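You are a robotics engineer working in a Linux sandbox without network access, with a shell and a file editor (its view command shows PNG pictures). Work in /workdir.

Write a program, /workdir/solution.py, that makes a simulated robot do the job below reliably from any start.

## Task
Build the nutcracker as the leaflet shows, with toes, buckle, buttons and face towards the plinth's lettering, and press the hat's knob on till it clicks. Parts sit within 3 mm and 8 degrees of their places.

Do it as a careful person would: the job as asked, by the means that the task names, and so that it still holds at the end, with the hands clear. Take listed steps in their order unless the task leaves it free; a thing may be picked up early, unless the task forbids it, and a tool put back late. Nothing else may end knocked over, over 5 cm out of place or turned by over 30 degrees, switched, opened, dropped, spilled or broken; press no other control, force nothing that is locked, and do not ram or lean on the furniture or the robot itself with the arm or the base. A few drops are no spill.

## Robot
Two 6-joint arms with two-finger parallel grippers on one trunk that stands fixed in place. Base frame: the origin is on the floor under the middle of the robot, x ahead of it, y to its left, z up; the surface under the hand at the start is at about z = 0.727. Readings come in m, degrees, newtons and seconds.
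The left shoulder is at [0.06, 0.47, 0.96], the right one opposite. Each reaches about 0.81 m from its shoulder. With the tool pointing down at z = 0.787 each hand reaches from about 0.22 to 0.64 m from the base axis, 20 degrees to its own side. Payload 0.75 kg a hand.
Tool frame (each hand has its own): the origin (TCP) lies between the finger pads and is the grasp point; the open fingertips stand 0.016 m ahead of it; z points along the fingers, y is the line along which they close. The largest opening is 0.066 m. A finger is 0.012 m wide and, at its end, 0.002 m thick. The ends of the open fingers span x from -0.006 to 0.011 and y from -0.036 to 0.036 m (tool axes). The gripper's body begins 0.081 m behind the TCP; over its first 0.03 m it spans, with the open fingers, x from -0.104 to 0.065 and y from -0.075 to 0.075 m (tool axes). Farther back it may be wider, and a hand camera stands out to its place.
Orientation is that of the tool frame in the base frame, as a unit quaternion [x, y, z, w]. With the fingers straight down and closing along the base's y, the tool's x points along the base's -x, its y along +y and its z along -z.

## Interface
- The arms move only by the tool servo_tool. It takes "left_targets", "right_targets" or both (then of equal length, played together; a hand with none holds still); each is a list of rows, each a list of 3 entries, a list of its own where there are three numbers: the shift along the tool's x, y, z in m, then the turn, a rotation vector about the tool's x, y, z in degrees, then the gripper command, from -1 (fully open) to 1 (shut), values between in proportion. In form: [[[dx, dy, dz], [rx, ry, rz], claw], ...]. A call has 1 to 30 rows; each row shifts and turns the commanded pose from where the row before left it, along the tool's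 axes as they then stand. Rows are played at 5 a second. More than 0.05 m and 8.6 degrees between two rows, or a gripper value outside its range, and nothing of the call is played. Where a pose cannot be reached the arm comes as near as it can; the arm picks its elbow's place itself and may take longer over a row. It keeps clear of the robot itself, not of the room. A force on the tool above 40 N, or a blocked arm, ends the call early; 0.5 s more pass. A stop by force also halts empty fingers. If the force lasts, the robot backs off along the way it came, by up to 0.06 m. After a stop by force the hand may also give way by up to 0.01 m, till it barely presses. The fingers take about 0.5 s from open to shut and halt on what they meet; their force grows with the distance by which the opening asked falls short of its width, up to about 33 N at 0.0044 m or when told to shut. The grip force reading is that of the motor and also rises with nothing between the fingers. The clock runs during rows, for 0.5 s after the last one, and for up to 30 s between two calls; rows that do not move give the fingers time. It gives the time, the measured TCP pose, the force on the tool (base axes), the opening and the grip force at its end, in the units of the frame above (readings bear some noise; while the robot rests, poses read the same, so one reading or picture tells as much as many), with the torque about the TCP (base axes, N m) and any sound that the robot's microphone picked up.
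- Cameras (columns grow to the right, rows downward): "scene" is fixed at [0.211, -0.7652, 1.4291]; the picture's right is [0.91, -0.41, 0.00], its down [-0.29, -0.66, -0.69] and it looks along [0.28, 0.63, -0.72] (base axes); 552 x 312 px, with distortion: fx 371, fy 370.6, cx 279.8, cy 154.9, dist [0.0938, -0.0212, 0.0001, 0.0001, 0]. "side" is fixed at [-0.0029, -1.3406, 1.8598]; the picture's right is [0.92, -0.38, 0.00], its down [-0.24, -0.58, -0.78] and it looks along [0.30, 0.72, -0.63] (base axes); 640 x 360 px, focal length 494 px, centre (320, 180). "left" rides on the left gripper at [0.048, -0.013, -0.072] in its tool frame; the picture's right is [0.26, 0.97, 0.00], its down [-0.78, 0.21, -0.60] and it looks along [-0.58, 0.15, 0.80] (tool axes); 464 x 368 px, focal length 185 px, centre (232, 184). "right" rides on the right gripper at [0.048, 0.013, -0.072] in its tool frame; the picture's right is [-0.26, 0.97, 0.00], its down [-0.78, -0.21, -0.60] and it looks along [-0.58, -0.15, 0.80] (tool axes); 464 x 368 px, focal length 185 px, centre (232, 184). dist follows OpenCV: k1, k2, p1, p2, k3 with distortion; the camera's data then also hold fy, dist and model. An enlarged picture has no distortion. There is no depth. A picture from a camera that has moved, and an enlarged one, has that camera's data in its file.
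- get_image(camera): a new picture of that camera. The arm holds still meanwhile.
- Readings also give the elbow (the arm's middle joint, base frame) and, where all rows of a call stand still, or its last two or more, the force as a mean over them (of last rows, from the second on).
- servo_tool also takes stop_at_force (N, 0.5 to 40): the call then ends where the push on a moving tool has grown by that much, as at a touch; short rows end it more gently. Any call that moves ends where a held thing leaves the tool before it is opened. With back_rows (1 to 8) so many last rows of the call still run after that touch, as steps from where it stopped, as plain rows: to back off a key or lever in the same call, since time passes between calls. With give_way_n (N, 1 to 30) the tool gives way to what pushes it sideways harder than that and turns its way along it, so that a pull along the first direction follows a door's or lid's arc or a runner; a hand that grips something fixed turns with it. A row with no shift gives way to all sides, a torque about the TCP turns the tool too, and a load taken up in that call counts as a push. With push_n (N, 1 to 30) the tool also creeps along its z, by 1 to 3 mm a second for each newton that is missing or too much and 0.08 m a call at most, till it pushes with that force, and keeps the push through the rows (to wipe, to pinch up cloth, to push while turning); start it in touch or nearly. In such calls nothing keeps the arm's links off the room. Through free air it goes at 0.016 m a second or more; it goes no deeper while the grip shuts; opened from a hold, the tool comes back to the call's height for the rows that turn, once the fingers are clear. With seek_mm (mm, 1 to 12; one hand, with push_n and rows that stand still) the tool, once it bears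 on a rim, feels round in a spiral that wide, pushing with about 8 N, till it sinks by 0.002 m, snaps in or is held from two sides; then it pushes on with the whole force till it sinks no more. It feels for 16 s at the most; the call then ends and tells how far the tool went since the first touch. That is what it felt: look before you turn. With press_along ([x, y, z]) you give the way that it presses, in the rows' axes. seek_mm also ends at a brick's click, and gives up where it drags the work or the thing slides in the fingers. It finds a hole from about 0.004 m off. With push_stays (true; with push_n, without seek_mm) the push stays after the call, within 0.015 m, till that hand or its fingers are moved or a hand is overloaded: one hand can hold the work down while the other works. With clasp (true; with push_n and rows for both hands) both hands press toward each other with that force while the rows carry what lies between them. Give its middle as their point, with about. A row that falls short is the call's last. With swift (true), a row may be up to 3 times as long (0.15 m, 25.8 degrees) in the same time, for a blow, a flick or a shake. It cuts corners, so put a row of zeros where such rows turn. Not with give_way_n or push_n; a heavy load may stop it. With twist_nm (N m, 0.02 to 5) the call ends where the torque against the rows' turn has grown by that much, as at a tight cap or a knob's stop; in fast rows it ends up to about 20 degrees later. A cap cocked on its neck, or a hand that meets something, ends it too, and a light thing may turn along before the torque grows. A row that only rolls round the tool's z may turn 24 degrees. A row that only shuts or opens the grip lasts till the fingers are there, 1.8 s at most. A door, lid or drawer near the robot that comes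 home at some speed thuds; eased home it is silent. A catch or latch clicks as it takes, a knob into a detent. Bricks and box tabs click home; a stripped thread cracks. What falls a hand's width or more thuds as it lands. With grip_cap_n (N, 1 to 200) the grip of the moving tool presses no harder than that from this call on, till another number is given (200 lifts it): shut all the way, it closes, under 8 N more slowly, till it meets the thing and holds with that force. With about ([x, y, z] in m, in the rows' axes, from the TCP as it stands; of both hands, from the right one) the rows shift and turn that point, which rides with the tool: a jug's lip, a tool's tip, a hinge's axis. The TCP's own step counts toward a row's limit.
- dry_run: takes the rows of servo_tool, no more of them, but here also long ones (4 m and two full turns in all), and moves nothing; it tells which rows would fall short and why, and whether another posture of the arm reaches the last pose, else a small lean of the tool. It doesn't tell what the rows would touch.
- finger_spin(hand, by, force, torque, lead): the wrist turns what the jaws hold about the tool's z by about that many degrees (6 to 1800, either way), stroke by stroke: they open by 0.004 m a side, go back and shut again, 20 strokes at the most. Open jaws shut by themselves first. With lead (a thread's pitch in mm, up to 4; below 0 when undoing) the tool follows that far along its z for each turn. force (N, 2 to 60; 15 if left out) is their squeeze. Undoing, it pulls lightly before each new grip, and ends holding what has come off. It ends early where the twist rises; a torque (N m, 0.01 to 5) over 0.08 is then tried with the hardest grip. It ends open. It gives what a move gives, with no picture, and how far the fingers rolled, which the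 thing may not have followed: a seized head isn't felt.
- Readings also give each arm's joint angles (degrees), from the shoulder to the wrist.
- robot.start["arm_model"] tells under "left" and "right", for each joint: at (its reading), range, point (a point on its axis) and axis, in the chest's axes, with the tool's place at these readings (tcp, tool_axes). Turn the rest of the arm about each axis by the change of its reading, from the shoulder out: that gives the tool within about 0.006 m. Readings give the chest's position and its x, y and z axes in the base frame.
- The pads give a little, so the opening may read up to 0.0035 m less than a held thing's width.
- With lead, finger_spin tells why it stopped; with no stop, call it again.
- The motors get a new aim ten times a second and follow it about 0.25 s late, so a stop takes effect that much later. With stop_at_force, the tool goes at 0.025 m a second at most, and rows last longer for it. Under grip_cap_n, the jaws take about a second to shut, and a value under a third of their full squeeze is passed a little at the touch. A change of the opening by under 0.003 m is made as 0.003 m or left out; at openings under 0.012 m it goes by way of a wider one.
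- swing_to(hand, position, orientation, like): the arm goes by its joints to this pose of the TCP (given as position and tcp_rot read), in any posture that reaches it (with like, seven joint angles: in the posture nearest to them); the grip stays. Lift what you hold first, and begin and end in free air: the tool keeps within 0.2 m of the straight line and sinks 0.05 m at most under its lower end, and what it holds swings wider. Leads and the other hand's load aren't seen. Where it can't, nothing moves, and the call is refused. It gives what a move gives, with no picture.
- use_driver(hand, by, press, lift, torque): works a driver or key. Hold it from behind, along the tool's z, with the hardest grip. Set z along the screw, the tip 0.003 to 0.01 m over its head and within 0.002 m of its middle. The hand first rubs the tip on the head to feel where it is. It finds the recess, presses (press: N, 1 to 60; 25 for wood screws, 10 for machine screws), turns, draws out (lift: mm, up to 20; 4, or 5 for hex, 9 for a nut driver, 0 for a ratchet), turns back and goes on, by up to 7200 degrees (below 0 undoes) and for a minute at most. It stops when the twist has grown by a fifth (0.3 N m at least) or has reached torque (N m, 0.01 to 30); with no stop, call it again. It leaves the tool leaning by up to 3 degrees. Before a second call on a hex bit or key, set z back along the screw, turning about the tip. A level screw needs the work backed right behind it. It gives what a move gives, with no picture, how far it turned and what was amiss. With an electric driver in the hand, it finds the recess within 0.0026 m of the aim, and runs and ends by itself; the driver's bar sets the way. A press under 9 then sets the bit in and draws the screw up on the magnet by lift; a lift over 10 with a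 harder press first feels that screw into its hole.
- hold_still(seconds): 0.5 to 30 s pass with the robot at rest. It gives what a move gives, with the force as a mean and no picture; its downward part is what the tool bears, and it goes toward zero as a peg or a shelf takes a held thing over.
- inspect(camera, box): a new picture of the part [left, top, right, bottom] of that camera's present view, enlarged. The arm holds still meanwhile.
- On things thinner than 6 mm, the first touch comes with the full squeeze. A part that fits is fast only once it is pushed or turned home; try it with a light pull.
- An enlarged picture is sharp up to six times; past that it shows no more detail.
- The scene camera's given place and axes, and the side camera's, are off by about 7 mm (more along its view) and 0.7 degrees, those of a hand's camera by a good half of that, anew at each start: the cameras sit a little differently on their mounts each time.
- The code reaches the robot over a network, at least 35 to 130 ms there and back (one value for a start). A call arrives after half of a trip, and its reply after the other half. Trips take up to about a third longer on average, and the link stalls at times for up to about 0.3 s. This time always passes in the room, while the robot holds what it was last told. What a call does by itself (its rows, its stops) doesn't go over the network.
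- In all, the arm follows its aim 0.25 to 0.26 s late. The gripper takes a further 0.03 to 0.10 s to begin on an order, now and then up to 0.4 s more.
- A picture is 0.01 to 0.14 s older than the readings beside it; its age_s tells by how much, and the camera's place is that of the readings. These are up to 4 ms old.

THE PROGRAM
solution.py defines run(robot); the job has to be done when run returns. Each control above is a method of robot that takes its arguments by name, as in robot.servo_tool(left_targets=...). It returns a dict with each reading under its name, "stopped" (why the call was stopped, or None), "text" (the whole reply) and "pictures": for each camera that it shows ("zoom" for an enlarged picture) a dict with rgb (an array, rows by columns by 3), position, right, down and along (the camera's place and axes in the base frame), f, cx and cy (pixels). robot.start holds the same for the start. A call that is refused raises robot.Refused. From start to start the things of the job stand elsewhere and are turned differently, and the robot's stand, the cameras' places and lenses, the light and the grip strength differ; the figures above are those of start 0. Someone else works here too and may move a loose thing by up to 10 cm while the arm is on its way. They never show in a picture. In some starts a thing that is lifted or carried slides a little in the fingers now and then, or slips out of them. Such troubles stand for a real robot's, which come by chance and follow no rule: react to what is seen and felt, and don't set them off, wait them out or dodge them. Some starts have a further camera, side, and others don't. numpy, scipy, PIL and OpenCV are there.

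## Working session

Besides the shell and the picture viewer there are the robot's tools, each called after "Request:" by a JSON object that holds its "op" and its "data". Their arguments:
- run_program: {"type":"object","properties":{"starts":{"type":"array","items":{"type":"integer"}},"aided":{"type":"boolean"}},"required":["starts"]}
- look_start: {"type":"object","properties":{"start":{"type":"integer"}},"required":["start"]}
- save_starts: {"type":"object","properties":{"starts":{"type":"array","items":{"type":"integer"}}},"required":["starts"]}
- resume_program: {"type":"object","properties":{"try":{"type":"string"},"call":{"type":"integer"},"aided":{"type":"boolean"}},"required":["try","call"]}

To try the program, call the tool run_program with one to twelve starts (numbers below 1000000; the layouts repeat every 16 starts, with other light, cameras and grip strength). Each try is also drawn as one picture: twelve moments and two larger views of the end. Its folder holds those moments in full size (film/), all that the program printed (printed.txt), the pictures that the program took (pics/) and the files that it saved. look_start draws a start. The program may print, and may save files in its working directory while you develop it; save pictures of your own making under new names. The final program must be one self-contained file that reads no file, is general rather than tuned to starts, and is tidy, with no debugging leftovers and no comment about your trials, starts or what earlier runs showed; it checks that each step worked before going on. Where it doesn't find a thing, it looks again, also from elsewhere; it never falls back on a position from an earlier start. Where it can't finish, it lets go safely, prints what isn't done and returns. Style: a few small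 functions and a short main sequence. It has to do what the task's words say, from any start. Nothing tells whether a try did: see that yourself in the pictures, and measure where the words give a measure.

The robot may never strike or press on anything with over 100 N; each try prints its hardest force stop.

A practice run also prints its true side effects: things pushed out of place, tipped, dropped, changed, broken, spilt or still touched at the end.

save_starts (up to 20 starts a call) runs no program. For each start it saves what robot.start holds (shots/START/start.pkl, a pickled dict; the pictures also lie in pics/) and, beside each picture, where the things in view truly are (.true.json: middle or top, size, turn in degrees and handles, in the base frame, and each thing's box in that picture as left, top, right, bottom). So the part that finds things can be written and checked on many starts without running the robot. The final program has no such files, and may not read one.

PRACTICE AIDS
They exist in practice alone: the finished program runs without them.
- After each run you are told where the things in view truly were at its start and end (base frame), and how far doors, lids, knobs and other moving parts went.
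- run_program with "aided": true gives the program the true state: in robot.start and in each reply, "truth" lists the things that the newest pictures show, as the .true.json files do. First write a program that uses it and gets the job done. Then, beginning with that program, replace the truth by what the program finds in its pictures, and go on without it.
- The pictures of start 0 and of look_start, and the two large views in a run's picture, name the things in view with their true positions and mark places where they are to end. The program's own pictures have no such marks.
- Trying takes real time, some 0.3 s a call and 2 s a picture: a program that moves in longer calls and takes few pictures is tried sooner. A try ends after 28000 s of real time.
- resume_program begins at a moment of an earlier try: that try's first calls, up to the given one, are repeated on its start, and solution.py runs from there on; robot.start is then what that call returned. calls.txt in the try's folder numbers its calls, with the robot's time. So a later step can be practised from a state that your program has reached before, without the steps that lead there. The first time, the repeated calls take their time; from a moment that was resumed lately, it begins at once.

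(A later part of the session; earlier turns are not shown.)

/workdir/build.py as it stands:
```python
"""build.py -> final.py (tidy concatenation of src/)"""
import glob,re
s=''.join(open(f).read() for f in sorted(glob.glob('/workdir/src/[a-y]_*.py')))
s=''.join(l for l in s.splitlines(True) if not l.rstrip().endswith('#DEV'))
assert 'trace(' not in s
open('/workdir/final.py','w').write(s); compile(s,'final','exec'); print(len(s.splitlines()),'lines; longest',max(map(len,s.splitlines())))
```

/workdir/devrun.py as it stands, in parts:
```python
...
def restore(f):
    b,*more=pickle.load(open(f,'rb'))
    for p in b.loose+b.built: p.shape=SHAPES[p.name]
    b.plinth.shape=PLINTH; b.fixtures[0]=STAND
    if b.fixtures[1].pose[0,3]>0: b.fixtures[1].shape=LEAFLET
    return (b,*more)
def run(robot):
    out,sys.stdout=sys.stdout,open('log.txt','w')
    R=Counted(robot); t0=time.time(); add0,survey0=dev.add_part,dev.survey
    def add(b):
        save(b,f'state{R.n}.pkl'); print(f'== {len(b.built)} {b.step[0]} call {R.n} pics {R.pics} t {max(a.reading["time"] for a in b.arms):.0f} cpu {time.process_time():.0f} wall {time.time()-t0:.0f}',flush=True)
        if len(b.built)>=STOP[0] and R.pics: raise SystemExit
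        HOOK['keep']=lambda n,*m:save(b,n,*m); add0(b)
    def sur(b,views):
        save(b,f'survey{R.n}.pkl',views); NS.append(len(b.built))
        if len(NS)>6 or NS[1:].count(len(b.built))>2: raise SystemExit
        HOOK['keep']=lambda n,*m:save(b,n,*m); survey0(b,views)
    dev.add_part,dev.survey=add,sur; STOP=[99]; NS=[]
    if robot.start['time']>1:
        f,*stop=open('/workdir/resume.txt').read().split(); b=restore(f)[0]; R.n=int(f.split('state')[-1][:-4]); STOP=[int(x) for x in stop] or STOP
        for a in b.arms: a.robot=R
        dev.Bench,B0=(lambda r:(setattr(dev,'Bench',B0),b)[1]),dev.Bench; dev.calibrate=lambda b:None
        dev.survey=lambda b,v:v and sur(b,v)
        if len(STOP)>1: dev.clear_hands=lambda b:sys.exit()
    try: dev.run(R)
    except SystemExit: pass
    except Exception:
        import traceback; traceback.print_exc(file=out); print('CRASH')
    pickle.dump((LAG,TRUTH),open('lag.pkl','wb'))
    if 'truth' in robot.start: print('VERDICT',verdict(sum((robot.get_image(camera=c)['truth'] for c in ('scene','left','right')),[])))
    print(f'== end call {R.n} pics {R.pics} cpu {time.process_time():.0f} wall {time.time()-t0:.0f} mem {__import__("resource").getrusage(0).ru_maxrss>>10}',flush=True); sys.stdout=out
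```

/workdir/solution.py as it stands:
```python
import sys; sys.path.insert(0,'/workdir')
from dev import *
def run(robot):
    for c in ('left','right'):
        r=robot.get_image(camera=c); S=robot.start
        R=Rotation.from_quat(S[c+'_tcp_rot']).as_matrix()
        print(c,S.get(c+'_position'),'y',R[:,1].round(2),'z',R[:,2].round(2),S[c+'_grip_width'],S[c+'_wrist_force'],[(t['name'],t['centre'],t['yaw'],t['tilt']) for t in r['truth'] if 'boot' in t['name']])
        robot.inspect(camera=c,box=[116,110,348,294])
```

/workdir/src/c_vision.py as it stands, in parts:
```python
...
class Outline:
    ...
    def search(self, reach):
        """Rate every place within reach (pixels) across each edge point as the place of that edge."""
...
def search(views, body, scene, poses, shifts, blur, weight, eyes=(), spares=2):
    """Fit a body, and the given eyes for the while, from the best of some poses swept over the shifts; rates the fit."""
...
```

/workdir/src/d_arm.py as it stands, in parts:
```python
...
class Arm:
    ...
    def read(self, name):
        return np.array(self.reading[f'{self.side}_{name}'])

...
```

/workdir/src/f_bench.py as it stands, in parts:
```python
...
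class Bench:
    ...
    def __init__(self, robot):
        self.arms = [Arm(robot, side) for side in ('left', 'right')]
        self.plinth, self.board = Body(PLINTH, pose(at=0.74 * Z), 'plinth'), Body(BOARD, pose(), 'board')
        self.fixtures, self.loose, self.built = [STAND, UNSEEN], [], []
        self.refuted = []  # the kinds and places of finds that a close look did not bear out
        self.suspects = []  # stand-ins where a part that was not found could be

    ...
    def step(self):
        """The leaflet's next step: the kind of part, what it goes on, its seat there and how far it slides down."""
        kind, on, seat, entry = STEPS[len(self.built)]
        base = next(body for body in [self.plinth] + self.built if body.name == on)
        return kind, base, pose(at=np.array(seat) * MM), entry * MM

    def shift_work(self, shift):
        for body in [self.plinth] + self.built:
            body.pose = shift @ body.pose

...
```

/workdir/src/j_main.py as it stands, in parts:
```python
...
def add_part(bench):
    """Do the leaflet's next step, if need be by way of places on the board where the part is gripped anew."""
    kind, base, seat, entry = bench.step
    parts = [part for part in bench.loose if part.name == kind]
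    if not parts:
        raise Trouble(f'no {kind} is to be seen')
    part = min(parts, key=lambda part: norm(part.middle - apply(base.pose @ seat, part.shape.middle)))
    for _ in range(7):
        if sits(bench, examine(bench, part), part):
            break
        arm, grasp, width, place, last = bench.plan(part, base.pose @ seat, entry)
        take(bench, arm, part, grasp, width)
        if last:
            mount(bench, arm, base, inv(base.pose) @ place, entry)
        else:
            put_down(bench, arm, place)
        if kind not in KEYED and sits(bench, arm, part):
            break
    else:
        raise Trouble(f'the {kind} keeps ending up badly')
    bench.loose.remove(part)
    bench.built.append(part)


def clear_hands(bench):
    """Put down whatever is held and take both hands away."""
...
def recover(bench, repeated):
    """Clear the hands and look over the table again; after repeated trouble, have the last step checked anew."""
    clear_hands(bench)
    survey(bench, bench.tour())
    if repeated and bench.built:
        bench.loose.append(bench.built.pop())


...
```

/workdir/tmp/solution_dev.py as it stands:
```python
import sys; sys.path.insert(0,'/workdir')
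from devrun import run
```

```bash
cd /workdir && cat > tmp/e1.py <<'E'
import sys; sys.path.insert(0,'tmp'); from ed import ed
ed('f',"        self.fixtures, self.loose, self.built = [STAND, UNSEEN], [], []\n","        self.fixtures, self.loose, self.built, self.steps = [STAND, UNSEEN], [], [], list(STEPS)\n",
"= STEPS[len(self.built)]","= self.steps[len(self.built)]",
"    def shift_work(self","""    def reopen(self, part):
        \"\"\"Make the step of a built-in part the next one again, so that it is checked and, if need be, done anew.\"\"\"
        self.steps.insert(len(self.built) - 1, self.steps.pop(self.built.index(part)))
        self.built.remove(part)
        self.loose.append(part)

    def shift_work(self""")
ed('j',"    for _ in range(7):\n","    for carries in range(7):\n",
"    bench.built.append(part)\n","    bench.built.append(part)\n    if carries and kind == 'boot' and part is not bench.built[0]:  # fitting one boot can turn the other\n        bench.reopen(bench.built[0])\n",
"bench.loose.append(bench.built.pop())","bench.reopen(bench.built[-1])")
ed('devrun.py',"b.fixtures[0]=STAND\n","b.fixtures[0]=STAND; b.steps=getattr(b,'steps',list(STEPS))\n")
E
./py tmp/e1.py; cp tmp/solution_dev.py solution.py; ./py tmp/dry.py 0 | tail -2; cat tmp/audit.py | head -40
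```

```text
0 L0: """audit.py RUN..: anomalies only"""
import sys,glob,re,numpy as np
V=lambda s:[np.array(x.split(),float) for x in re.findall(r'\[([^\]]*)\]',s)]; N=np.linalg.norm
for d in sorted(sum((glob.glob(f'/workdir/runs/{a}*') for a in sys.argv[1:]),[])):
    out=[]; step=''; plans=[]; n=dict(settle=0,stir=0,near=0); last=0
    for l in open(d+'/log.txt'):
        w=l.split()
        if w[0]=='==':
            if len(plans)>2: out.append('>'.join(plans))
            if n['stir']>1: out.append(f"{step}:stir{n['stir']}")
            if n['near']>4: out.append(f"{step}:tries{n['near']//4}")
            step=w[2]; plans=[]; n=dict(settle=0,stir=0,near=0)
            if w[1]=='end': out.append('c'+w[3])
        elif w[0]=='plan': plans.append(w[1])
        elif w[0] in n: n[w[0]]+=1; last=V(l)[0]
        elif w[0]=='grip':
            if n['settle']>5: out.append(f'{step}:settle{last}')
            n['settle']=0
            if abs(float(w[1])-float(w[2])-.0015)>.003: out.append(f'{step}:grip{w[1]}/{w[2]}')
        elif w[0]=='SITS':
            v=V(l)[0]
            if N(v[:3])>1.5 or v[3]>3.5: out.append(l.strip())
        elif w[0][:3]=='obs':
            r=[float(x) for x in re.findall(r':(\d\.\d+)',l)]; v=V(l)
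            if min(r)<.33 or w[1]!='examine' and any(N(x[:3])>4 or N(x[3:])>6 for x in v): out.append(f"{w[0][3:]}{w[1][0]}:{w[2].split(':')[0]}{'/'.join(f'{x*100:.0f}' for x in r)}({max(N(x[:3]) for x in v):.0f}mm{max(N(x[3:]) for x in v):.0f}d)")
        elif w[0]=='press' and int(w[1])>16: out.append('press'+w[1])
        elif w[0] in ('votes','lag'): out.append(l.strip())
        elif w[0]=='VERDICT': out.append('OK' if w[1]=='OK' else l.strip())
        elif w[0] in ('Trouble:','Stopped:','CRASH','REFUSED') or w[0]=='SOUND' and 'snap' not in l: out.append(l.strip())
    print(d[-7:].lstrip('start'),'|',' ; '.join(out))Traceback (most recent call last):
  File "/workdir/tmp/dry.py", line 45, in <module>
    st,_,seed=a.partition(':'); print(a,f'L{int(st)%16}',end=': '); b,R=world(int(st),jit,int(seed or 0)); t0=time.time()
                                                                        ~~~~~^^^^^^^^^^^^^^^^^^^^^^^^^^^^
  File "/workdir/tmp/dry.py", line 23, in world
    b,views,tr=cal(st); L,pl,bo=from_truth(tr); C=b.board.pose@inv(bo.pose); rng=np.random.default_rng(seed)
               ~~~^^^^
  File "/workdir/simworld.py", line 24, in cal
    b,shots=pickle.load(open(f'/workdir/tmp/cal{st}.pkl','rb'))
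                        ~~~~^^^^^^^^^^^^^^^^^^^^^^^^^^^^^^^^^^
FileNotFoundError: [Errno 2] No such file or directory: '/workdir/tmp/cal0.pkl'
```

```bash
cd /workdir && cat > tmp/e1.py <<'E'
import sys; sys.path.insert(0,'tmp'); from ed import ed
ed('devrun.py',"    if robot.start['time']>1:\n","    if robot.start['time']>1 and 'fresh' in open('/workdir/resume.txt').read(): STOP=[int(open('/workdir/resume.txt').read().split()[1])]\n    elif robot.start['time']>1:\n")
E
./py tmp/e1.py; echo "fresh 2" > resume.txt; cat src/g_calibration.py; df -h /workdir | tail -1; du -sh runs
```

```text
# ---------------------------------------------------------------- calibrating the arms on the plinth

Fix = collections.namedtuple('Fix', 'shot eye weight')


def green_patches(view, height):
    """Poses of the plinth that would explain the green patches in a view."""
    red, green, blue = np.log(view.smooth + 40.0).transpose(2, 0, 1)
    mask = cv2.morphologyEx(np.uint8(green - np.maximum(red, blue) > 0.08), cv2.MORPH_OPEN, np.ones((3, 3)))
    for contour in cv2.findContours(mask, cv2.RETR_EXTERNAL, cv2.CHAIN_APPROX_SIMPLE)[0]:
        rays, eye = view.rays(contour[:, 0]), view.eye.pose[:3, 3]
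        ground = eye + rays * (height + 20 * MM - eye[2]) / np.minimum(rays[:, 2:], -0.01)
        middle, sides, angle = cv2.minAreaRect(ground[:, :2].astype(np.float32))
        if 0.07 < min(sides) < 0.2 and 0.12 < max(sides) < 0.25:
            yield from (pose(Z * (angle + turn) * DEG, (*middle, height)) for turn in range(0, 360, 90))


def fixes_in(bench, views):
    """Where the cameras were in the plinth's frame, for those of the views that show the plinth."""
    for view in views:
        probe, shot = Body(PLINTH, bench.plinth.pose), view.eye
        guesses = [probe.pose, *green_patches(view, probe.pose[2, 3])]
        seen = search([view], probe, [probe], guesses, grid(20 * MM, 4 * MM), 4 * MM, spread(20, 4))
        if seen > 0.35 and view.shows(probe.corners[:8]).sum() > 4:
            outlines, covariance = fit([view], [probe], [probe], {shot: (shot.pose, spread(15, 3))}, 2 * MM)
            trace('fix', seen, support(outlines, probe))  #DEV
            if support(outlines, probe) > 0.6:
                yield Fix(shot, inv(probe.pose) @ shot.pose, np.linalg.cholesky(inv(covariance + inv(BY_JOINTS))).T)


def adjust(bench, fixes):
    """Find the plinth's pose and the errors of the arms that explain the fixes; gives the fixes that agree."""
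    if not fixes:
        raise Trouble('the plinth was not found')
    fixes = sorted(fixes, key=lambda fix: fix.shot.arm.side)
    plinth = fixes[-1].shot.expected @ inv(fixes[-1].eye)
    plinth = pose(Z * np.arctan2(plinth[1, 0], plinth[0, 0]), plinth[:3, 3])
    start = [(arm.offsets, arm.mount, arm.shoulder) for arm in bench.arms]

    def misses(change):
        bench.plinth.pose, doubts, found = moved(plinth, np.r_[change[:3], 0, 0, change[3]]), [], []
        for arm, (offsets, mount, shoulder), own in zip(bench.arms, start, change[4:].reshape(2, 3, 6)):
            arm.offsets, arm.mount, arm.shoulder = offsets + own[0], moved(mount, own[1]), moved(shoulder, own[2])
            doubts += [arm.offsets / DEG / (0.7, 0.5, 0.5, 3, 2, 3),
                       offset(arm.likely_mount[0], arm.mount) @ np.sqrt(arm.likely_mount[1]),
                       offset(arm.given_shoulder, arm.shoulder) @ np.sqrt(spread(3, 0.3))]
            if its := [(fix.shot.motors, fix.eye, fix.weight) for fix in fixes if fix.shot.arm is arm]:
                motors, eyes, weights = map(np.array, zip(*its))
                errors = offset(arm.forward(motors + arm.offsets) @ arm.mount, bench.plinth.pose @ eyes)
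                found += list((weights @ errors[..., None])[..., 0])
        return np.concatenate(found + doubts)

    best = least_squares(misses, np.zeros(40), loss='soft_l1', f_scale=2, x_scale=0.01, max_nfev=20)
    worst = np.abs(misses(best.x)).reshape(-1, 6).max(1)[:len(fixes)]
    trace('adjust', worst)  #DEV
    return fixes if worst.max() < 7 else adjust(bench, [fix for fix, miss in zip(fixes, worst) if miss < worst.max()])


def measure_mount(arm, views):
    """Measure where a camera sits on its hand from how it sees the fingers."""
    eye, hands = Body(None, arm.mount), {view: jaws(pose(), view.eye.width) for view in views if view.eye.arm is arm}
    eye.pose = pose(at=-sum(next(sweep([view.through(eye)], hand[:2], hand, grid(10 * MM, MM), MM))[0]
                            for view, hand in hands.items()) / len(hands)) @ eye.pose
    for reach in np.array([2, 0.8, 0.4]) * MM:
        outlines = [outline for view, hand in hands.items()
                    for outline in outlines_of([view.through(eye)], hand[:2], hand, reach)]
        solve(outlines, {eye: (arm.mount, spread(3, 0.4))}, reach * np.geomspace(1, 0.3, 5))
    arm.likely_mount = eye.pose, spread(0.15, 0.15, 0.3, 0.15, 0.15, 0.1)


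def circle_plinth(bench, arm):
    """Close views of the plinth from postures that differ as much as can be."""
    bench.travel(bench.other(arm), PARK)
    arm.opening, done = OPEN, list(TOUR)
    postures = viewpoints(arm, bench.plinth.corners, (0.22, 0.34), bench.obstacles(arm))
    for _ in postures[:10]:
        done.append(max(postures, key=lambda joints: norm((joints - done) * [2, 2, 2, 1, 1, 0.5], axis=1).min()))
        bench.travel(arm, done[-1])
        yield bench.shoot(arm).close_up(bench.plinth.corners)


def calibrate(bench):
    """Learn how the arms truly stand from the plinth, anew if that was moved meanwhile; gives views of the table."""
    for _ in range(3):
        views = bench.tour()
        fixes = adjust(bench, list(fixes_in(bench, views)))
        for arm in bench.arms[::-1]:
            wanted = 9 - sum(fix.shot.arm is arm for fix in fixes)
            fixes += itertools.islice(fixes_in(bench, circle_plinth(bench, arm)), wanted)
            measure_mount(arm, views)
        fixes = adjust(bench, fixes)
        trace('calibrated', bench, 0, fixes)  #DEV
        if min(sum(fix.shot.arm is arm for fix in fixes) for arm in bench.arms) > 6:
            for view in views:
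                view.eye.pose = view.eye.expected
            return views
    raise Trouble('the plinth was not seen well enough')
/dev/vda        252G   13G   69G  16% /
12G	runs
```

Request:
{"op": "resume_program", "data": {"try": "045_start405", "call": 304, "aided": true}}

```text
start 405: the program ran to its end; ended at 559 s after 3 calls; force stops 0; side effects: none; picture: runs/049_start405/film.png
truly, at the start (base frame, m): green plinth middle [0.471, -0.029, 0.796], turned -122.0 degrees; black boot middle [0.589, 0.09, 0.755], turned -115.0 degrees; white leg middle [0.513, 0.115, 0.754], turned -36.0 degrees; black boot middle [0.408, 0.124, 0.755], turned -178.0 degrees; white leg middle [0.481, 0.321, 0.733], turned -126.0 degrees; belted coat skirt middle [0.692, 0.092, 0.751], turned 11.0 degrees; red chest middle [0.437, -0.191, 0.767], turned -122.0 degrees; red arm middle [0.26, -0.345, 0.761], turned -152.0 degrees; red arm middle [0.391, -0.39, 0.761], turned 71.0 degrees; painted head middle [0.573, -0.252, 0.74], turned 62.0 degrees; tall black hat middle [0.284, -0.103, 0.758], turned -167.0 degrees; blue drum middle [0.662, 0.28, 0.738], turned -36.0 degrees; gold hat knob middle [0.361, -0.025, 0.742], turned 43.0 degrees; grey project board middle [0.471, -0.029, 0.728], turned -122.0 degrees
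truly, at the end (base frame, m): green plinth middle [0.472, -0.029, 0.796], turned -122.0 degrees; black boot middle [0.481, -0.02, 0.785], turned -103.0 degrees; white leg middle [0.513, 0.115, 0.754], turned -36.0 degrees; black boot middle [0.467, -0.042, 0.785], turned -123.0 degrees; white leg middle [0.481, 0.321, 0.733], turned -126.0 degrees; belted coat skirt middle [0.692, 0.092, 0.751], turned 11.0 degrees; red chest middle [0.437, -0.191, 0.767], turned -122.0 degrees; red arm middle [0.26, -0.345, 0.761], turned -152.0 degrees; red arm middle [0.391, -0.39, 0.761], turned 71.0 degrees; painted head middle [0.573, -0.252, 0.74], turned 62.0 degrees; tall black hat middle [0.284, -0.103, 0.758], turned -167.0 degrees; blue drum middle [0.662, 0.28, 0.738], turned -36.0 degrees; gold hat knob middle [0.362, -0.024, 0.742], turned 41.0 degrees; grey project board middle [0.471, -0.029, 0.728], turned -122.0 degrees; nutcracker leaflet middle [0.733, -0.276, 0.854], turned -109.0 degrees
Traceback (most recent call last):
  File "/workdir/devrun.py", line 49, in run
    try: dev.run(R)
         ~~~~~~~^^^
  File "/workdir/src/j_main.py", line 81, in run
    bench = Bench(robot)
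  File "/workdir/src/f_bench.py", line 16, in __init__
    self.arms = [Arm(robot, side) for side in ('left', 'right')]
                 ~~~^^^^^^^^^^^^^
  File "/workdir/src/d_arm.py", line 75, in __init__
    self.mount = self.given_mount = inv(self.pose) @ camera_pose(robot.start['pictures'][side])
                                                                 ~~~~~~~~~~~~~~~~~~~~~~~^^^^^^
KeyError: 'left'
```

```bash
cd /workdir && cat > tmp/e1.py <<'E'
import sys; sys.path.insert(0,'tmp'); from ed import ed
ed('devrun.py',"read(): STOP=[int(open('/workdir/resume.txt').read().split()[1])]\n","""read():
        STOP=[int(open('/workdir/resume.txt').read().split()[1])]
        for c in ('left','right'): R.start['pictures'][c]=robot.get_image(camera=c)['pictures'][c]; R.start['arm_model'][c]['at']=R.start[c+'_joint angles']
""")
E
./py tmp/e1.py
```

```text
(no output)
```

Request:
{"op": "resume_program", "data": {"try": "045_start405", "call": 304, "aided": true}}

```text
start 405: the program ran to its end; ended at 1183 s after 340 calls; force stops 0; side effects: none; picture: runs/050_start405/film.png
truly, at the start (base frame, m): green plinth middle [0.471, -0.029, 0.796], turned -122.0 degrees; black boot middle [0.589, 0.09, 0.755], turned -115.0 degrees; white leg middle [0.513, 0.115, 0.754], turned -36.0 degrees; black boot middle [0.408, 0.124, 0.755], turned -178.0 degrees; white leg middle [0.481, 0.321, 0.733], turned -126.0 degrees; belted coat skirt middle [0.692, 0.092, 0.751], turned 11.0 degrees; red chest middle [0.437, -0.191, 0.767], turned -122.0 degrees; red arm middle [0.26, -0.345, 0.761], turned -152.0 degrees; red arm middle [0.391, -0.39, 0.761], turned 71.0 degrees; painted head middle [0.573, -0.252, 0.74], turned 62.0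 degrees; tall black hat middle [0.284, -0.103, 0.758], turned -167.0 degrees; blue drum middle [0.662, 0.28, 0.738], turned -36.0 degrees; gold hat knob middle [0.361, -0.025, 0.742], turned 43.0 degrees; grey project board middle [0.471, -0.029, 0.728], turned -122.0 degrees
truly, at the end (base frame, m): green plinth middle [0.473, -0.028, 0.796], turned -121.0 degrees; black boot middle [0.483, -0.017, 0.785], turned -123.0 degrees; white leg middle [0.513, 0.115, 0.754], turned -36.0 degrees; black boot middle [0.468, -0.041, 0.785], turned -123.0 degrees; white leg middle [0.481, 0.321, 0.733], turned -126.0 degrees; belted coat skirt middle [0.692, 0.092, 0.751], turned 11.0 degrees; red chest middle [0.437, -0.191, 0.767], turned -122.0 degrees; red arm middle [0.26, -0.345, 0.761], turned -152.0 degrees; red arm middle [0.391, -0.39, 0.761], turned 71.0 degrees; painted head middle [0.573, -0.252, 0.74], turned 62.0 degrees; tall black hat middle [0.284, -0.103, 0.758], turned -167.0 degrees; blue drum middle [0.662, 0.28, 0.738], turned -36.0 degrees; gold hat knob middle [0.362, -0.024, 0.742], turned 41.0 degrees; grey project board middle [0.471, -0.029, 0.728], turned -122.0 degrees; nutcracker leaflet middle [0.733, -0.276, 0.854], turned -109.0 degrees
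```

```bash
cd /workdir; grep -v "down\|near\|settle" runs/050_start405/log.txt | cut -c1-170
```

```text
calibrated 0.0 18 of 19 sup [0.64 0.70] [-0.1 -0.0 0.4 1.1 0.7 0.7][0.7 -0.8 -0.2 0.0 -0.2 0.0] [0.4 -0.3 0.6 -2.6 1.1 1.5][-0.7 0.8 0.2 -0.3 -0.0 0.1] t 712.7
work 0.513 [0.1 0.1 0.2]
survey leg72(t91) head70(t88) arm64 chest64 arm59 leg57 skirt53 drum52(t90) knob50(t87) hat50 boot41 cpu 103
work 0.515 [0.0 -0.3 -0.4]
survey leg72(t91) head70(t88) arm64 chest64 arm59 leg57 skirt53 drum52(t90) knob50(t87) hat50 boot47 boot41 cpu 129
obs1 examine hat:0.62 [0.2 0.4 -0.1 -0.0 0.0 -0.0] alt [0.00]
other 0.5 0.488
other 0.5 0.137
obs2 examine boot:0.50 [0.4 0.1 -0.0 -0.7 -0.2 -0.8] alt [0.50]
other 0.48 0.482
other 0.48 0.125
obs3 examine boot:0.48 [0.2 -0.2 -0.7 0.2 -0.6 1.3] alt [0.67]
== 0 boot call 208 pics 96 t 968 cpu 138 wall 418
other 0.46 0.46
other 0.46 0.115
obs4 examine boot:0.46 [0.2 0.7 0.1 0.2 -0.0 0.1] alt [0.65]
obs5 sight boot:0.36 [0.2 0.2 0.3 0.2 -0.5 0.1] plinth:0.44 [-0.3 0.8 0.4 0.1 -0.1 0.1] 
SITS boot [-0.5 0.1 0.2 19.2]
plan boot:R20(3.4) home
obs6 resting boot:0.44 [-0.3 -0.5 0.0 0.6 -0.0 0.7] 
obs7 resting boot:0.52 [0.2 0.3 -0.1 -0.1 0.1 -0.4] 
grip 0.024 0.0231 32.7
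obs8 sight boot:0.53 [-0.3 -0.2 0.2 -0.1 0.6 -6.1] plinth:0.55 [0.6 0.4 -0.2 -0.2 -0.0 0.3] 
obs9 sight boot:0.55 [0.0 0.0 -0.0 -0.1 -0.2 -0.2] plinth:0.55 [-0.0 -0.5 0.1 -0.1 0.0 0.0] 
other 0.432 0.435
other 0.432 0.144
obs10 examine boot:0.43 [-0.3 -0.1 -0.8 -0.1 -0.1 -1.7] alt [0.62]
obs11 sight boot:0.44 [0.1 -0.2 0.1 0.2 -0.1 0.3] plinth:0.50 [0.5 0.5 0.3 0.1 0.1 -0.2] 
SITS boot [-0.1 -0.1 0.2 1.5]
== 1 boot call 316 pics 118 t 1141 cpu 148 wall 620
other 0.436 0.444
other 0.436 0.149
obs12 examine boot:0.44 [1.0 1.2 0.7 0.3 -0.1 0.5] alt [0.63]
obs13 sight boot:0.41 [-0.4 0.4 -0.4 0.1 0.2 -0.5] plinth:0.51 [0.3 0.8 -0.2 0.1 -0.2 0.0] 
SITS boot [-0.0 0.3 0.1 2.1]
== 2 leg call 335 pics 124 t 1182 cpu 152 wall 651
VERDICT FAIL bo1/-2 bo1/-2 le156 le180 sk269/+132 ch213/-1 ar429 ar360 he319/-177t90 ha314 kn302t90 dr419t90
== end call 335 pics 124 cpu 152 wall 653 mem 400
```

```bash
cd /workdir && ./py build.py && cp final.py solution.py && cp final.py tmp/solution_v4.py && rm -rf tmp/src_v4 && cp -r src tmp/src_v4; diff tmp/solution_v3.py solution.py
```

```text
1692 lines; longest 134
926c926
<         self.fixtures, self.loose, self.built = [STAND, UNSEEN], [], []
---
>         self.fixtures, self.loose, self.built, self.steps = [STAND, UNSEEN], [], [], list(STEPS)
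937c937
<         kind, on, seat, entry = STEPS[len(self.built)]
---
>         kind, on, seat, entry = self.steps[len(self.built)]
940a941,946
>     def reopen(self, part):
>         """Make the step of a built-in part the next one again, so that it is checked and, if need be, done anew."""
>         self.steps.insert(len(self.built) - 1, self.steps.pop(self.built.index(part)))
>         self.built.remove(part)
>         self.loose.append(part)
> 
1618c1624
<     for _ in range(7):
---
>     for carries in range(7):
1632a1639,1640
>     if carries and kind == 'boot' and part is not bench.built[0]:  # fitting one boot can turn the other
>         bench.reopen(bench.built[0])
1651c1659
<         bench.loose.append(bench.built.pop())
---
>         bench.reopen(bench.built[-1])
```

Request:
{"op": "run_program", "data": {"starts": [408,409,410,411,412,413,414,415], "aided": false}}

```text
start 408: the program ran to its end; ended at 2106 s after 1204 calls; force stops 0; side effects: none; picture: runs/051_start408/film.png
truly, at the start (base frame, m): green plinth middle [0.335, 0.188, 0.808], turned 27.0 degrees; black boot middle [0.289, 0.383, 0.767], turned -115.0 degrees; white leg middle [0.319, 0.299, 0.766], turned -31.0 degrees; black boot middle [0.431, 0.356, 0.767], turned -142.0 degrees; white leg middle [0.208, 0.403, 0.757], turned 84.0 degrees; belted coat skirt middle [0.393, 0.419, 0.763], turned 21.0 degrees; red chest middle [0.532, 0.025, 0.779], turned 29.0 degrees; red arm middle [0.604, -0.128, 0.773], turned -21.0 degrees; red arm middle [0.524, -0.138, 0.773], turned -33.0 degrees; painted head middle [0.323, -0.036, 0.772], turned 139.0 degrees; tall black hat middle [0.517, 0.26, 0.77], turned -93.0 degrees; blue drum middle [0.324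, 0.476, 0.764], turned 36.0 degrees; gold hat knob middle [0.55, 0.108, 0.754], turned 176.0 degrees; grey project board middle [0.379, 0.202, 0.74], turned -77.0 degrees; nutcracker leaflet middle [0.713, 0.131, 0.867], turned -76.0 degrees
truly, at the end (base frame, m): green plinth middle [0.337, 0.188, 0.808], turned 26.0 degrees; black boot middle [0.323, 0.184, 0.797], turned 26.0 degrees; white leg middle [0.32, 0.19, 0.838], turned -125.0 degrees; black boot middle [0.348, 0.196, 0.797], turned 25.0 degrees; white leg middle [0.345, 0.203, 0.838], turned -123.0 degrees; belted coat skirt middle [0.333, 0.197, 0.875], turned 26.0 degrees; red chest middle [0.333, 0.197, 0.915], turned 26.0 degrees; red arm middle [0.368, 0.214, 0.914], turned 25.0 degrees; red arm middle [0.298, 0.18, 0.914], turned 55.0 degrees; painted head middle [0.335, 0.194, 0.963], turned 26.0 degrees; tall black hat middle [0.334, 0.197, 1.003], turned -96.0 degrees; blue drum middle [0.397, 0.189, 0.786], turned 24.0 degrees; gold hat knob middle [0.334, 0.197, 1.031], turned 78.0 degrees
The nutcracker is built and its knob has clicked.

start 409: the program ran to its end; ended at 2285 s after 1230 calls; force stops 0; side effects: none; picture: runs/051_start409/film.png
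truly, at the start (base frame, m): green plinth middle [0.422, 0.022, 0.796], turned -82.0 degrees; black boot middle [0.555, 0.034, 0.755], turned -135.0 degrees; white leg middle [0.401, 0.171, 0.754], turned -82.0 degrees; black boot middle [0.295, 0.148, 0.755], turned 4.0 degrees; white leg middle [0.311, 0.204, 0.754], turned 138.0 degrees; belted coat skirt middle [0.289, 0.028, 0.751], turned 4.0 degrees; red chest middle [0.559, -0.171, 0.767], turned 85.0 degrees; red arm middle [0.358, -0.363, 0.761], turned -61.0 degrees; red arm middle [0.442, -0.377, 0.761], turned -113.0 degrees; painted head middle [0.462, -0.149, 0.76], turned -41.0 degrees; tall black hat middle [0.373, -0.153, 0.758], turned 72.0 degrees; blue drum middle [0.469, 0.356, 0.752], turned 19.0 degrees; gold hat knob middle [0.363, -0.097, 0.742], turned 121.0 degrees; grey project board middle [0.422, 0.022, 0.728], turned -82.0 degrees; nutcracker leaflet middle [0.766, -0.111, 0.854], turned -86.0 degrees
truly, at the end (base frame, m): green plinth middle [0.423, 0.022, 0.796], turned -82.0 degrees; black boot middle [0.423, 0.037, 0.785], turned -84.0 degrees; white leg middle [0.431, 0.038, 0.826], turned -167.0 degrees; black boot middle [0.427, 0.009, 0.785], turned -82.0 degrees; white leg middle [0.435, 0.009, 0.826], turned 5.0 degrees; belted coat skirt middle [0.433, 0.023, 0.863], turned -82.0 degrees; red chest middle [0.433, 0.023, 0.903], turned -81.0 degrees; red arm middle [0.427, 0.061, 0.901], turned -91.0 degrees; red arm middle [0.439, -0.016, 0.901], turned -5.0 degrees; painted head middle [0.43, 0.022, 0.95], turned -82.0 degrees; tall black hat middle [0.433, 0.022, 0.991], turned 30.0 degrees; blue drum middle [0.406, -0.036, 0.774], turned -33.0 degrees; gold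 hat knob middle [0.433, 0.022, 1.019], turned -100.0 degrees
The nutcracker is built and its knob has clicked.

start 410: the program ran to its end; ended at 2049 s after 1160 calls; force stops 0; side effects: none; picture: runs/051_start410/film.png
truly, at the start (base frame, m): green plinth middle [0.511, -0.048, 0.811], turned -38.0 degrees; black boot middle [0.353, -0.055, 0.769], turned -8.0 degrees; white leg middle [0.485, 0.097, 0.768], turned 111.0 degrees; black boot middle [0.299, 0.238, 0.769], turned -120.0 degrees; white leg middle [0.344, -0.141, 0.768], turned 113.0 degrees; belted coat skirt middle [0.564, 0.139, 0.766], turned -58.0 degrees; red chest middle [0.592, -0.218, 0.782], turned -82.0 degrees; red arm middle [0.572, -0.395, 0.775], turned 72.0 degrees; red arm middle [0.461, -0.331, 0.779], turned -82.0 degrees; painted head middle [0.47, -0.237, 0.774], turned 111.0 degrees; tall black hat middle [0.383, -0.282, 0.773], turned 45.0 degrees; blue drum middle [0.412, 0.215, 0.766], turned -73.0 degrees; gold hat knob middle [0.543, -0.19, 0.756], turned 77.0 degrees; grey project board middle [0.478, -0.041, 0.742], turned -82.0 degrees
truly, at the end (base frame, m): green plinth middle [0.512, -0.046, 0.811], turned -37.0 degrees; black boot middle [0.502, -0.035, 0.799], turned -38.0 degrees; white leg middle [0.506, -0.029, 0.84], turned 41.0 degrees; black boot middle [0.525, -0.052, 0.799], turned -37.0 degrees; white leg middle [0.529, -0.047, 0.84], turned 147.0 degrees; belted coat skirt middle [0.518, -0.038, 0.877], turned -38.0 degrees; red chest middle [0.518, -0.038, 0.917], turned -40.0 degrees; red arm middle [0.548, -0.063, 0.916], turned 70.0 degrees; red arm middle [0.488, -0.013, 0.916], turned 21.0 degrees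; painted head middle [0.515, -0.04, 0.965], turned -40.0 degrees; tall black hat middle [0.518, -0.038, 1.005], turned -15.0 degrees; blue drum middle [0.54, -0.099, 0.788], turned 121.0 degrees; gold hat knob middle [0.518, -0.038, 1.034], turned -63.0 degrees
The nutcracker is built and its knob has clicked.

start 411: the program ran to its end; ended at 2103 s after 1187 calls; force stops 0; side effects: none; picture: runs/051_start411/film.png
truly, at the start (base frame, m): green plinth middle [0.428, 0.029, 0.806], turned -64.0 degrees; black boot middle [0.565, 0.058, 0.765], turned 171.0 degrees; white leg middle [0.453, 0.173, 0.764], turned -153.0 degrees; black boot middle [0.333, 0.171, 0.765], turned 143.0 degrees; white leg middle [0.552, 0.148, 0.764], turned 80.0 degrees; belted coat skirt middle [0.586, 0.292, 0.761], turned 108.0 degrees; red chest middle [0.596, -0.079, 0.777], turned -6.0 degrees; red arm middle [0.385, -0.327, 0.771], turned 11.0 degrees; red arm middle [0.529, -0.341, 0.771], turned 9.0 degrees; painted head middle [0.572, -0.191, 0.77], turned -4.0 degrees; tall black hat middle [0.435, -0.162, 0.768], turned -123.0 degrees; blue drum middle [0.423, 0.322, 0.762], turned -100.0 degrees; gold hat knob middle [0.316, -0.033, 0.752], turned 6.0 degrees; grey project board middle [0.445, 0.035, 0.738], turned -88.0 degrees
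truly, at the end (base frame, m): green plinth middle [0.43, 0.029, 0.806], turned -64.0 degrees; black boot middle [0.426, 0.043, 0.795], turned -63.0 degrees; white leg middle [0.433, 0.046, 0.836], turned -116.0 degrees; black boot middle [0.439, 0.018, 0.795], turned -64.0 degrees; white leg middle [0.445, 0.021, 0.836], turned 44.0 degrees; belted coat skirt middle [0.439, 0.034, 0.873], turned -64.0 degrees; red chest middle [0.439, 0.034, 0.913], turned -65.0 degrees; red arm middle [0.423, 0.069, 0.911], turned 106.0 degrees; red arm middle [0.455, -0.001, 0.911], turned -21.0 degrees; painted head middle [0.436, 0.033, 0.96], turned -65.0 degrees; tall black hat middle [0.439, 0.034, 1.001], turned -167.0 degrees; blue drum middle [0.432, -0.031, 0.784], turned -37.0 degrees; gold hat knob middle [0.439, 0.034, 1.029], turned -179.0 degrees
The nutcracker is built and its knob has clicked.

start 412: the program ran to its end; ended at 2072 s after 1167 calls; force stops 0; side effects: none; picture: runs/051_start412/film.png
truly, at the start (base frame, m): green plinth middle [0.476, 0.001, 0.803], turned -100.0 degrees; black boot middle [0.393, 0.318, 0.761], turned 60.0 degrees; white leg middle [0.501, 0.149, 0.76], turned -100.0 degrees; black boot middle [0.599, 0.166, 0.761], turned -5.0 degrees; white leg middle [0.406, 0.241, 0.76], turned 158.0 degrees; belted coat skirt middle [0.358, 0.137, 0.758], turned 65.0 degrees; red chest middle [0.549, -0.211, 0.774], turned 174.0 degrees; red arm middle [0.547, -0.38, 0.767], turned 140.0 degrees; red arm middle [0.349, -0.344, 0.767], turned -86.0 degrees; painted head middle [0.595, -0.113, 0.766], turned 81.0 degrees; tall black hat middle [0.307, -0.099, 0.765], turned -91.0 degrees; blue drum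 middle [0.521, 0.324, 0.758], turned 156.0 degrees; gold hat knob middle [0.445, -0.193, 0.748], turned 151.0 degrees; grey project board middle [0.476, 0.001, 0.734], turned -100.0 degrees
truly, at the end (base frame, m): green plinth middle [0.477, 0.002, 0.803], turned -99.0 degrees; black boot middle [0.477, -0.012, 0.791], turned -99.0 degrees; white leg middle [0.489, 0.014, 0.832], turned -162.0 degrees; black boot middle [0.482, 0.015, 0.791], turned -96.0 degrees; white leg middle [0.484, -0.014, 0.832], turned 27.0 degrees; belted coat skirt middle [0.487, 0.001, 0.869], turned -100.0 degrees; red chest middle [0.487, 0.001, 0.909], turned -100.0 degrees; red arm middle [0.48, -0.037, 0.908], turned 119.0 degrees; red arm middle [0.493, 0.039, 0.908], turned -126.0 degrees; painted head middle [0.483, 0.002, 0.957], turned -99.0 degrees; tall black hat middle [0.486, 0.001, 0.997], turned -161.0 degrees; blue drum middle [0.443, -0.048, 0.78], turned 95.0 degrees; gold hat knob middle [0.486, 0.001, 1.026], turned -159.0 degrees
The nutcracker is built and its knob has clicked.

start 413: the program ran to its end; ended at 2406 s after 1420 calls; force stops 0; side effects: none; picture: runs/051_start413/film.png
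truly, at the start (base frame, m): green plinth middle [0.446, 0.041, 0.812], turned -169.0 degrees; black boot middle [0.583, 0.083, 0.77], turned 136.0 degrees; white leg middle [0.483, 0.151, 0.77], turned -83.0 degrees; black boot middle [0.463, 0.232, 0.77], turned -63.0 degrees; white leg middle [0.299, 0.172, 0.748], turned -87.0 degrees; belted coat skirt middle [0.642, -0.005, 0.767], turned 5.0 degrees; red chest middle [0.625, -0.204, 0.783], turned -94.0 degrees; red arm middle [0.637, -0.371, 0.776], turned 139.0 degrees; red arm middle [0.485, -0.287, 0.78], turned -83.0 degrees; painted head middle [0.501, -0.095, 0.776], turned 92.0 degrees; tall black hat middle [0.414, -0.226, 0.774], turned -173.0 degrees; blue drum middle [0.569, 0.327, 0.767], turned -132.0 degrees; gold hat knob middle [0.547, -0.193, 0.757], turned -148.0 degrees; grey project board middle [0.502, 0.003, 0.743], turned -83.0 degrees
truly, at the end (base frame, m): green plinth middle [0.448, 0.037, 0.812], turned -168.0 degrees; black boot middle [0.463, 0.038, 0.8], turned -168.0 degrees; white leg middle [0.464, 0.031, 0.841], turned 0.0 degrees; black boot middle [0.435, 0.032, 0.8], turned -167.0 degrees; white leg middle [0.437, 0.024, 0.841], turned 149.0 degrees; belted coat skirt middle [0.45, 0.027, 0.879], turned -168.0 degrees; red chest middle [0.45, 0.027, 0.919], turned -169.0 degrees; red arm middle [0.412, 0.02, 0.917], turned 140.0 degrees; red arm middle [0.488, 0.035, 0.917], turned 8.0 degrees; painted head middle [0.45, 0.031, 0.966], turned -168.0 degrees; tall black hat middle [0.451, 0.027, 1.007], turned -91.0 degrees; blue drum middle [0.39, 0.05, 0.789], turned 103.0 degrees; gold hat knob middle [0.451, 0.027, 1.035], turned -75.0 degrees
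The nutcracker is built and its knob has clicked.

start 414: the program ran to its end; ended at 2362 s after 1337 calls; force stops 0; side effects: none; picture: runs/051_start414/film.png
truly, at the start (base frame, m): green plinth middle [0.444, 0.111, 0.797], turned 83.0 degrees; black boot middle [0.394, 0.321, 0.755], turned -150.0 degrees; white leg middle [0.391, 0.251, 0.754], turned 38.0 degrees; black boot middle [0.279, 0.094, 0.755], turned -60.0 degrees; white leg middle [0.21, 0.297, 0.733], turned -93.0 degrees; belted coat skirt middle [0.471, 0.314, 0.752], turned 17.0 degrees; red chest middle [0.491, -0.1, 0.768], turned -7.0 degrees; red arm middle [0.485, -0.279, 0.761], turned -35.0 degrees; red arm middle [0.584, -0.244, 0.761], turned -140.0 degrees; painted head middle [0.63, 0.069, 0.742], turned 104.0 degrees; tall black hat middle [0.329, -0.051, 0.759], turned 84.0 degrees; blue drum middle [0.364, 0.449, 0.738], turned 7.0 degrees; gold hat knob middle [0.38, -0.045, 0.742], turned -27.0 degrees; grey project board middle [0.413, 0.089, 0.728], turned -83.0 degrees
truly, at the end (base frame, m): green plinth middle [0.447, 0.109, 0.797], turned 82.0 degrees; black boot middle [0.446, 0.124, 0.785], turned 83.0 degrees; white leg middle [0.434, 0.097, 0.826], turned 93.0 degrees; black boot middle [0.442, 0.096, 0.785], turned 83.0 degrees; white leg middle [0.438, 0.125, 0.826], turned 18.0 degrees; belted coat skirt middle [0.437, 0.111, 0.863], turned 82.0 degrees; red chest middle [0.437, 0.111, 0.903], turned 81.0 degrees; red arm middle [0.443, 0.149, 0.902], turned -2.0 degrees; red arm middle [0.431, 0.073, 0.902], turned -69.0 degrees; painted head middle [0.44, 0.111, 0.951], turned 81.0 degrees; tall black hat middle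 [0.437, 0.112, 0.991], turned 95.0 degrees; blue drum middle [0.479, 0.16, 0.774], turned -138.0 degrees; gold hat knob middle [0.437, 0.112, 1.02], turned -104.0 degrees
Trouble: the skirt is not where it was seen.
The nutcracker is built and its knob has clicked.

start 415: the program ran to its end; ended at 2452 s after 1349 calls; force stops 0; side effects: none; picture: runs/051_start415/film.png
truly, at the start (base frame, m): green plinth middle [0.448, 0.098, 0.797], turned 113.0 degrees; black boot middle [0.294, 0.168, 0.734], turned -74.0 degrees; white leg middle [0.464, 0.247, 0.755], turned -33.0 degrees; black boot middle [0.36, 0.268, 0.756], turned -16.0 degrees; white leg middle [0.295, 0.078, 0.734], turned 91.0 degrees; belted coat skirt middle [0.631, 0.07, 0.749], turned -95.0 degrees; red chest middle [0.547, -0.104, 0.768], turned -94.0 degrees; red arm middle [0.528, -0.294, 0.762], turned -152.0 degrees; red arm middle [0.401, -0.275, 0.762], turned 96.0 degrees; painted head middle [0.476, -0.117, 0.761], turned -148.0 degrees; tall black hat middle [0.338, -0.046, 0.759], turned -172.0 degrees; blue drum middle [0.592, 0.397, 0.753], turned 49.0 degrees; gold hat knob middle [0.494, -0.039, 0.743], turned -6.0 degrees; grey project board middle [0.472, 0.092, 0.729], turned -94.0 degrees
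truly, at the end (base frame, m): green plinth middle [0.448, 0.096, 0.797], turned 113.0 degrees; black boot middle [0.451, 0.082, 0.786], turned 114.0 degrees; white leg middle [0.433, 0.106, 0.826], turned -137.0 degrees; black boot middle [0.44, 0.108, 0.786], turned 113.0 degrees; white leg middle [0.444, 0.079, 0.827], turned -128.0 degrees; belted coat skirt middle [0.439, 0.093, 0.864], turned 113.0 degrees; red chest middle [0.439, 0.093, 0.904], turned 112.0 degrees; red arm middle [0.424, 0.129, 0.902], turned -177.0 degrees; red arm middle [0.454, 0.057, 0.902], turned -167.0 degrees; painted head middle [0.442, 0.094, 0.951], turned 112.0 degrees; tall black hat middle [0.44, 0.092, 0.992], turned -150.0 degrees; blue drum middle [0.45, 0.157, 0.775], turned 4.0 degrees; gold hat knob middle [0.44, 0.092, 1.02], turned -166.0 degrees
The nutcracker is built and its knob has clicked.
```

```bash
cd /workdir; cat > tmp/v1.py <<'E'
import glob,re,collections
D=collections.defaultdict(collections.Counter); Yw=collections.defaultdict(collections.Counter); S=collections.defaultdict(list)
for f in glob.glob('runs/03*/log.txt')+glob.glob('runs/04*/log.txt'):
    t=open(f).read()
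    for k,v in re.findall(r'SITS (\w+) \[([^\]]*)\]',t): S[k].append(float(v.split()[3]))
    m=re.search(r'VERDICT OK (.*)',t)
    if m:
        for k,d,y in re.findall(r'([a-z]{2})(\d+)(?:/([+-]\d+))?',m.group(1)):
            D[k][int(d)]+=1
            if y: Yw[k][abs(int(y))]+=1
for k in D: print(k,'mm',sorted(D[k].items()),'deg',sorted(Yw[k].items()))
for k in ('boot','skirt','chest','head'): print(k,sorted(S[k])[-8:])
E
./py tmp/v1.py
```

```text
bo mm [(0, 2), (1, 114)] deg [(0, 54), (1, 39), (2, 14), (3, 5), (4, 2), (5, 1), (6, 1)]
le mm [(0, 2), (1, 114)] deg []
sk mm [(0, 2), (1, 52), (2, 4)] deg [(0, 35), (1, 23)]
ch mm [(0, 6), (1, 39), (2, 13)] deg [(0, 23), (1, 25), (2, 9), (3, 1)]
ar mm [(0, 9), (1, 54), (2, 52), (3, 1)] deg []
he mm [(0, 5), (1, 40), (2, 13)] deg [(0, 23), (1, 21), (2, 12), (3, 2)]
ha mm [(0, 4), (1, 40), (2, 14)] deg []
kn mm [(0, 7), (1, 45), (2, 6)] deg []
dr mm [(0, 6), (1, 50), (2, 2)] deg []
boot [6.8, 7.0, 7.2, 7.9, 8.9, 9.0, 9.3, 176.3]
skirt [0.8, 0.8, 0.9, 1.0, 1.0, 1.2, 1.2, 1.2]
chest [1.7, 1.7, 1.7, 1.8, 1.9, 2.0, 2.0, 2.6]
head [13.5, 18.6, 72.3, 109.3, 136.5, 139.7, 141.7, 153.2]
```

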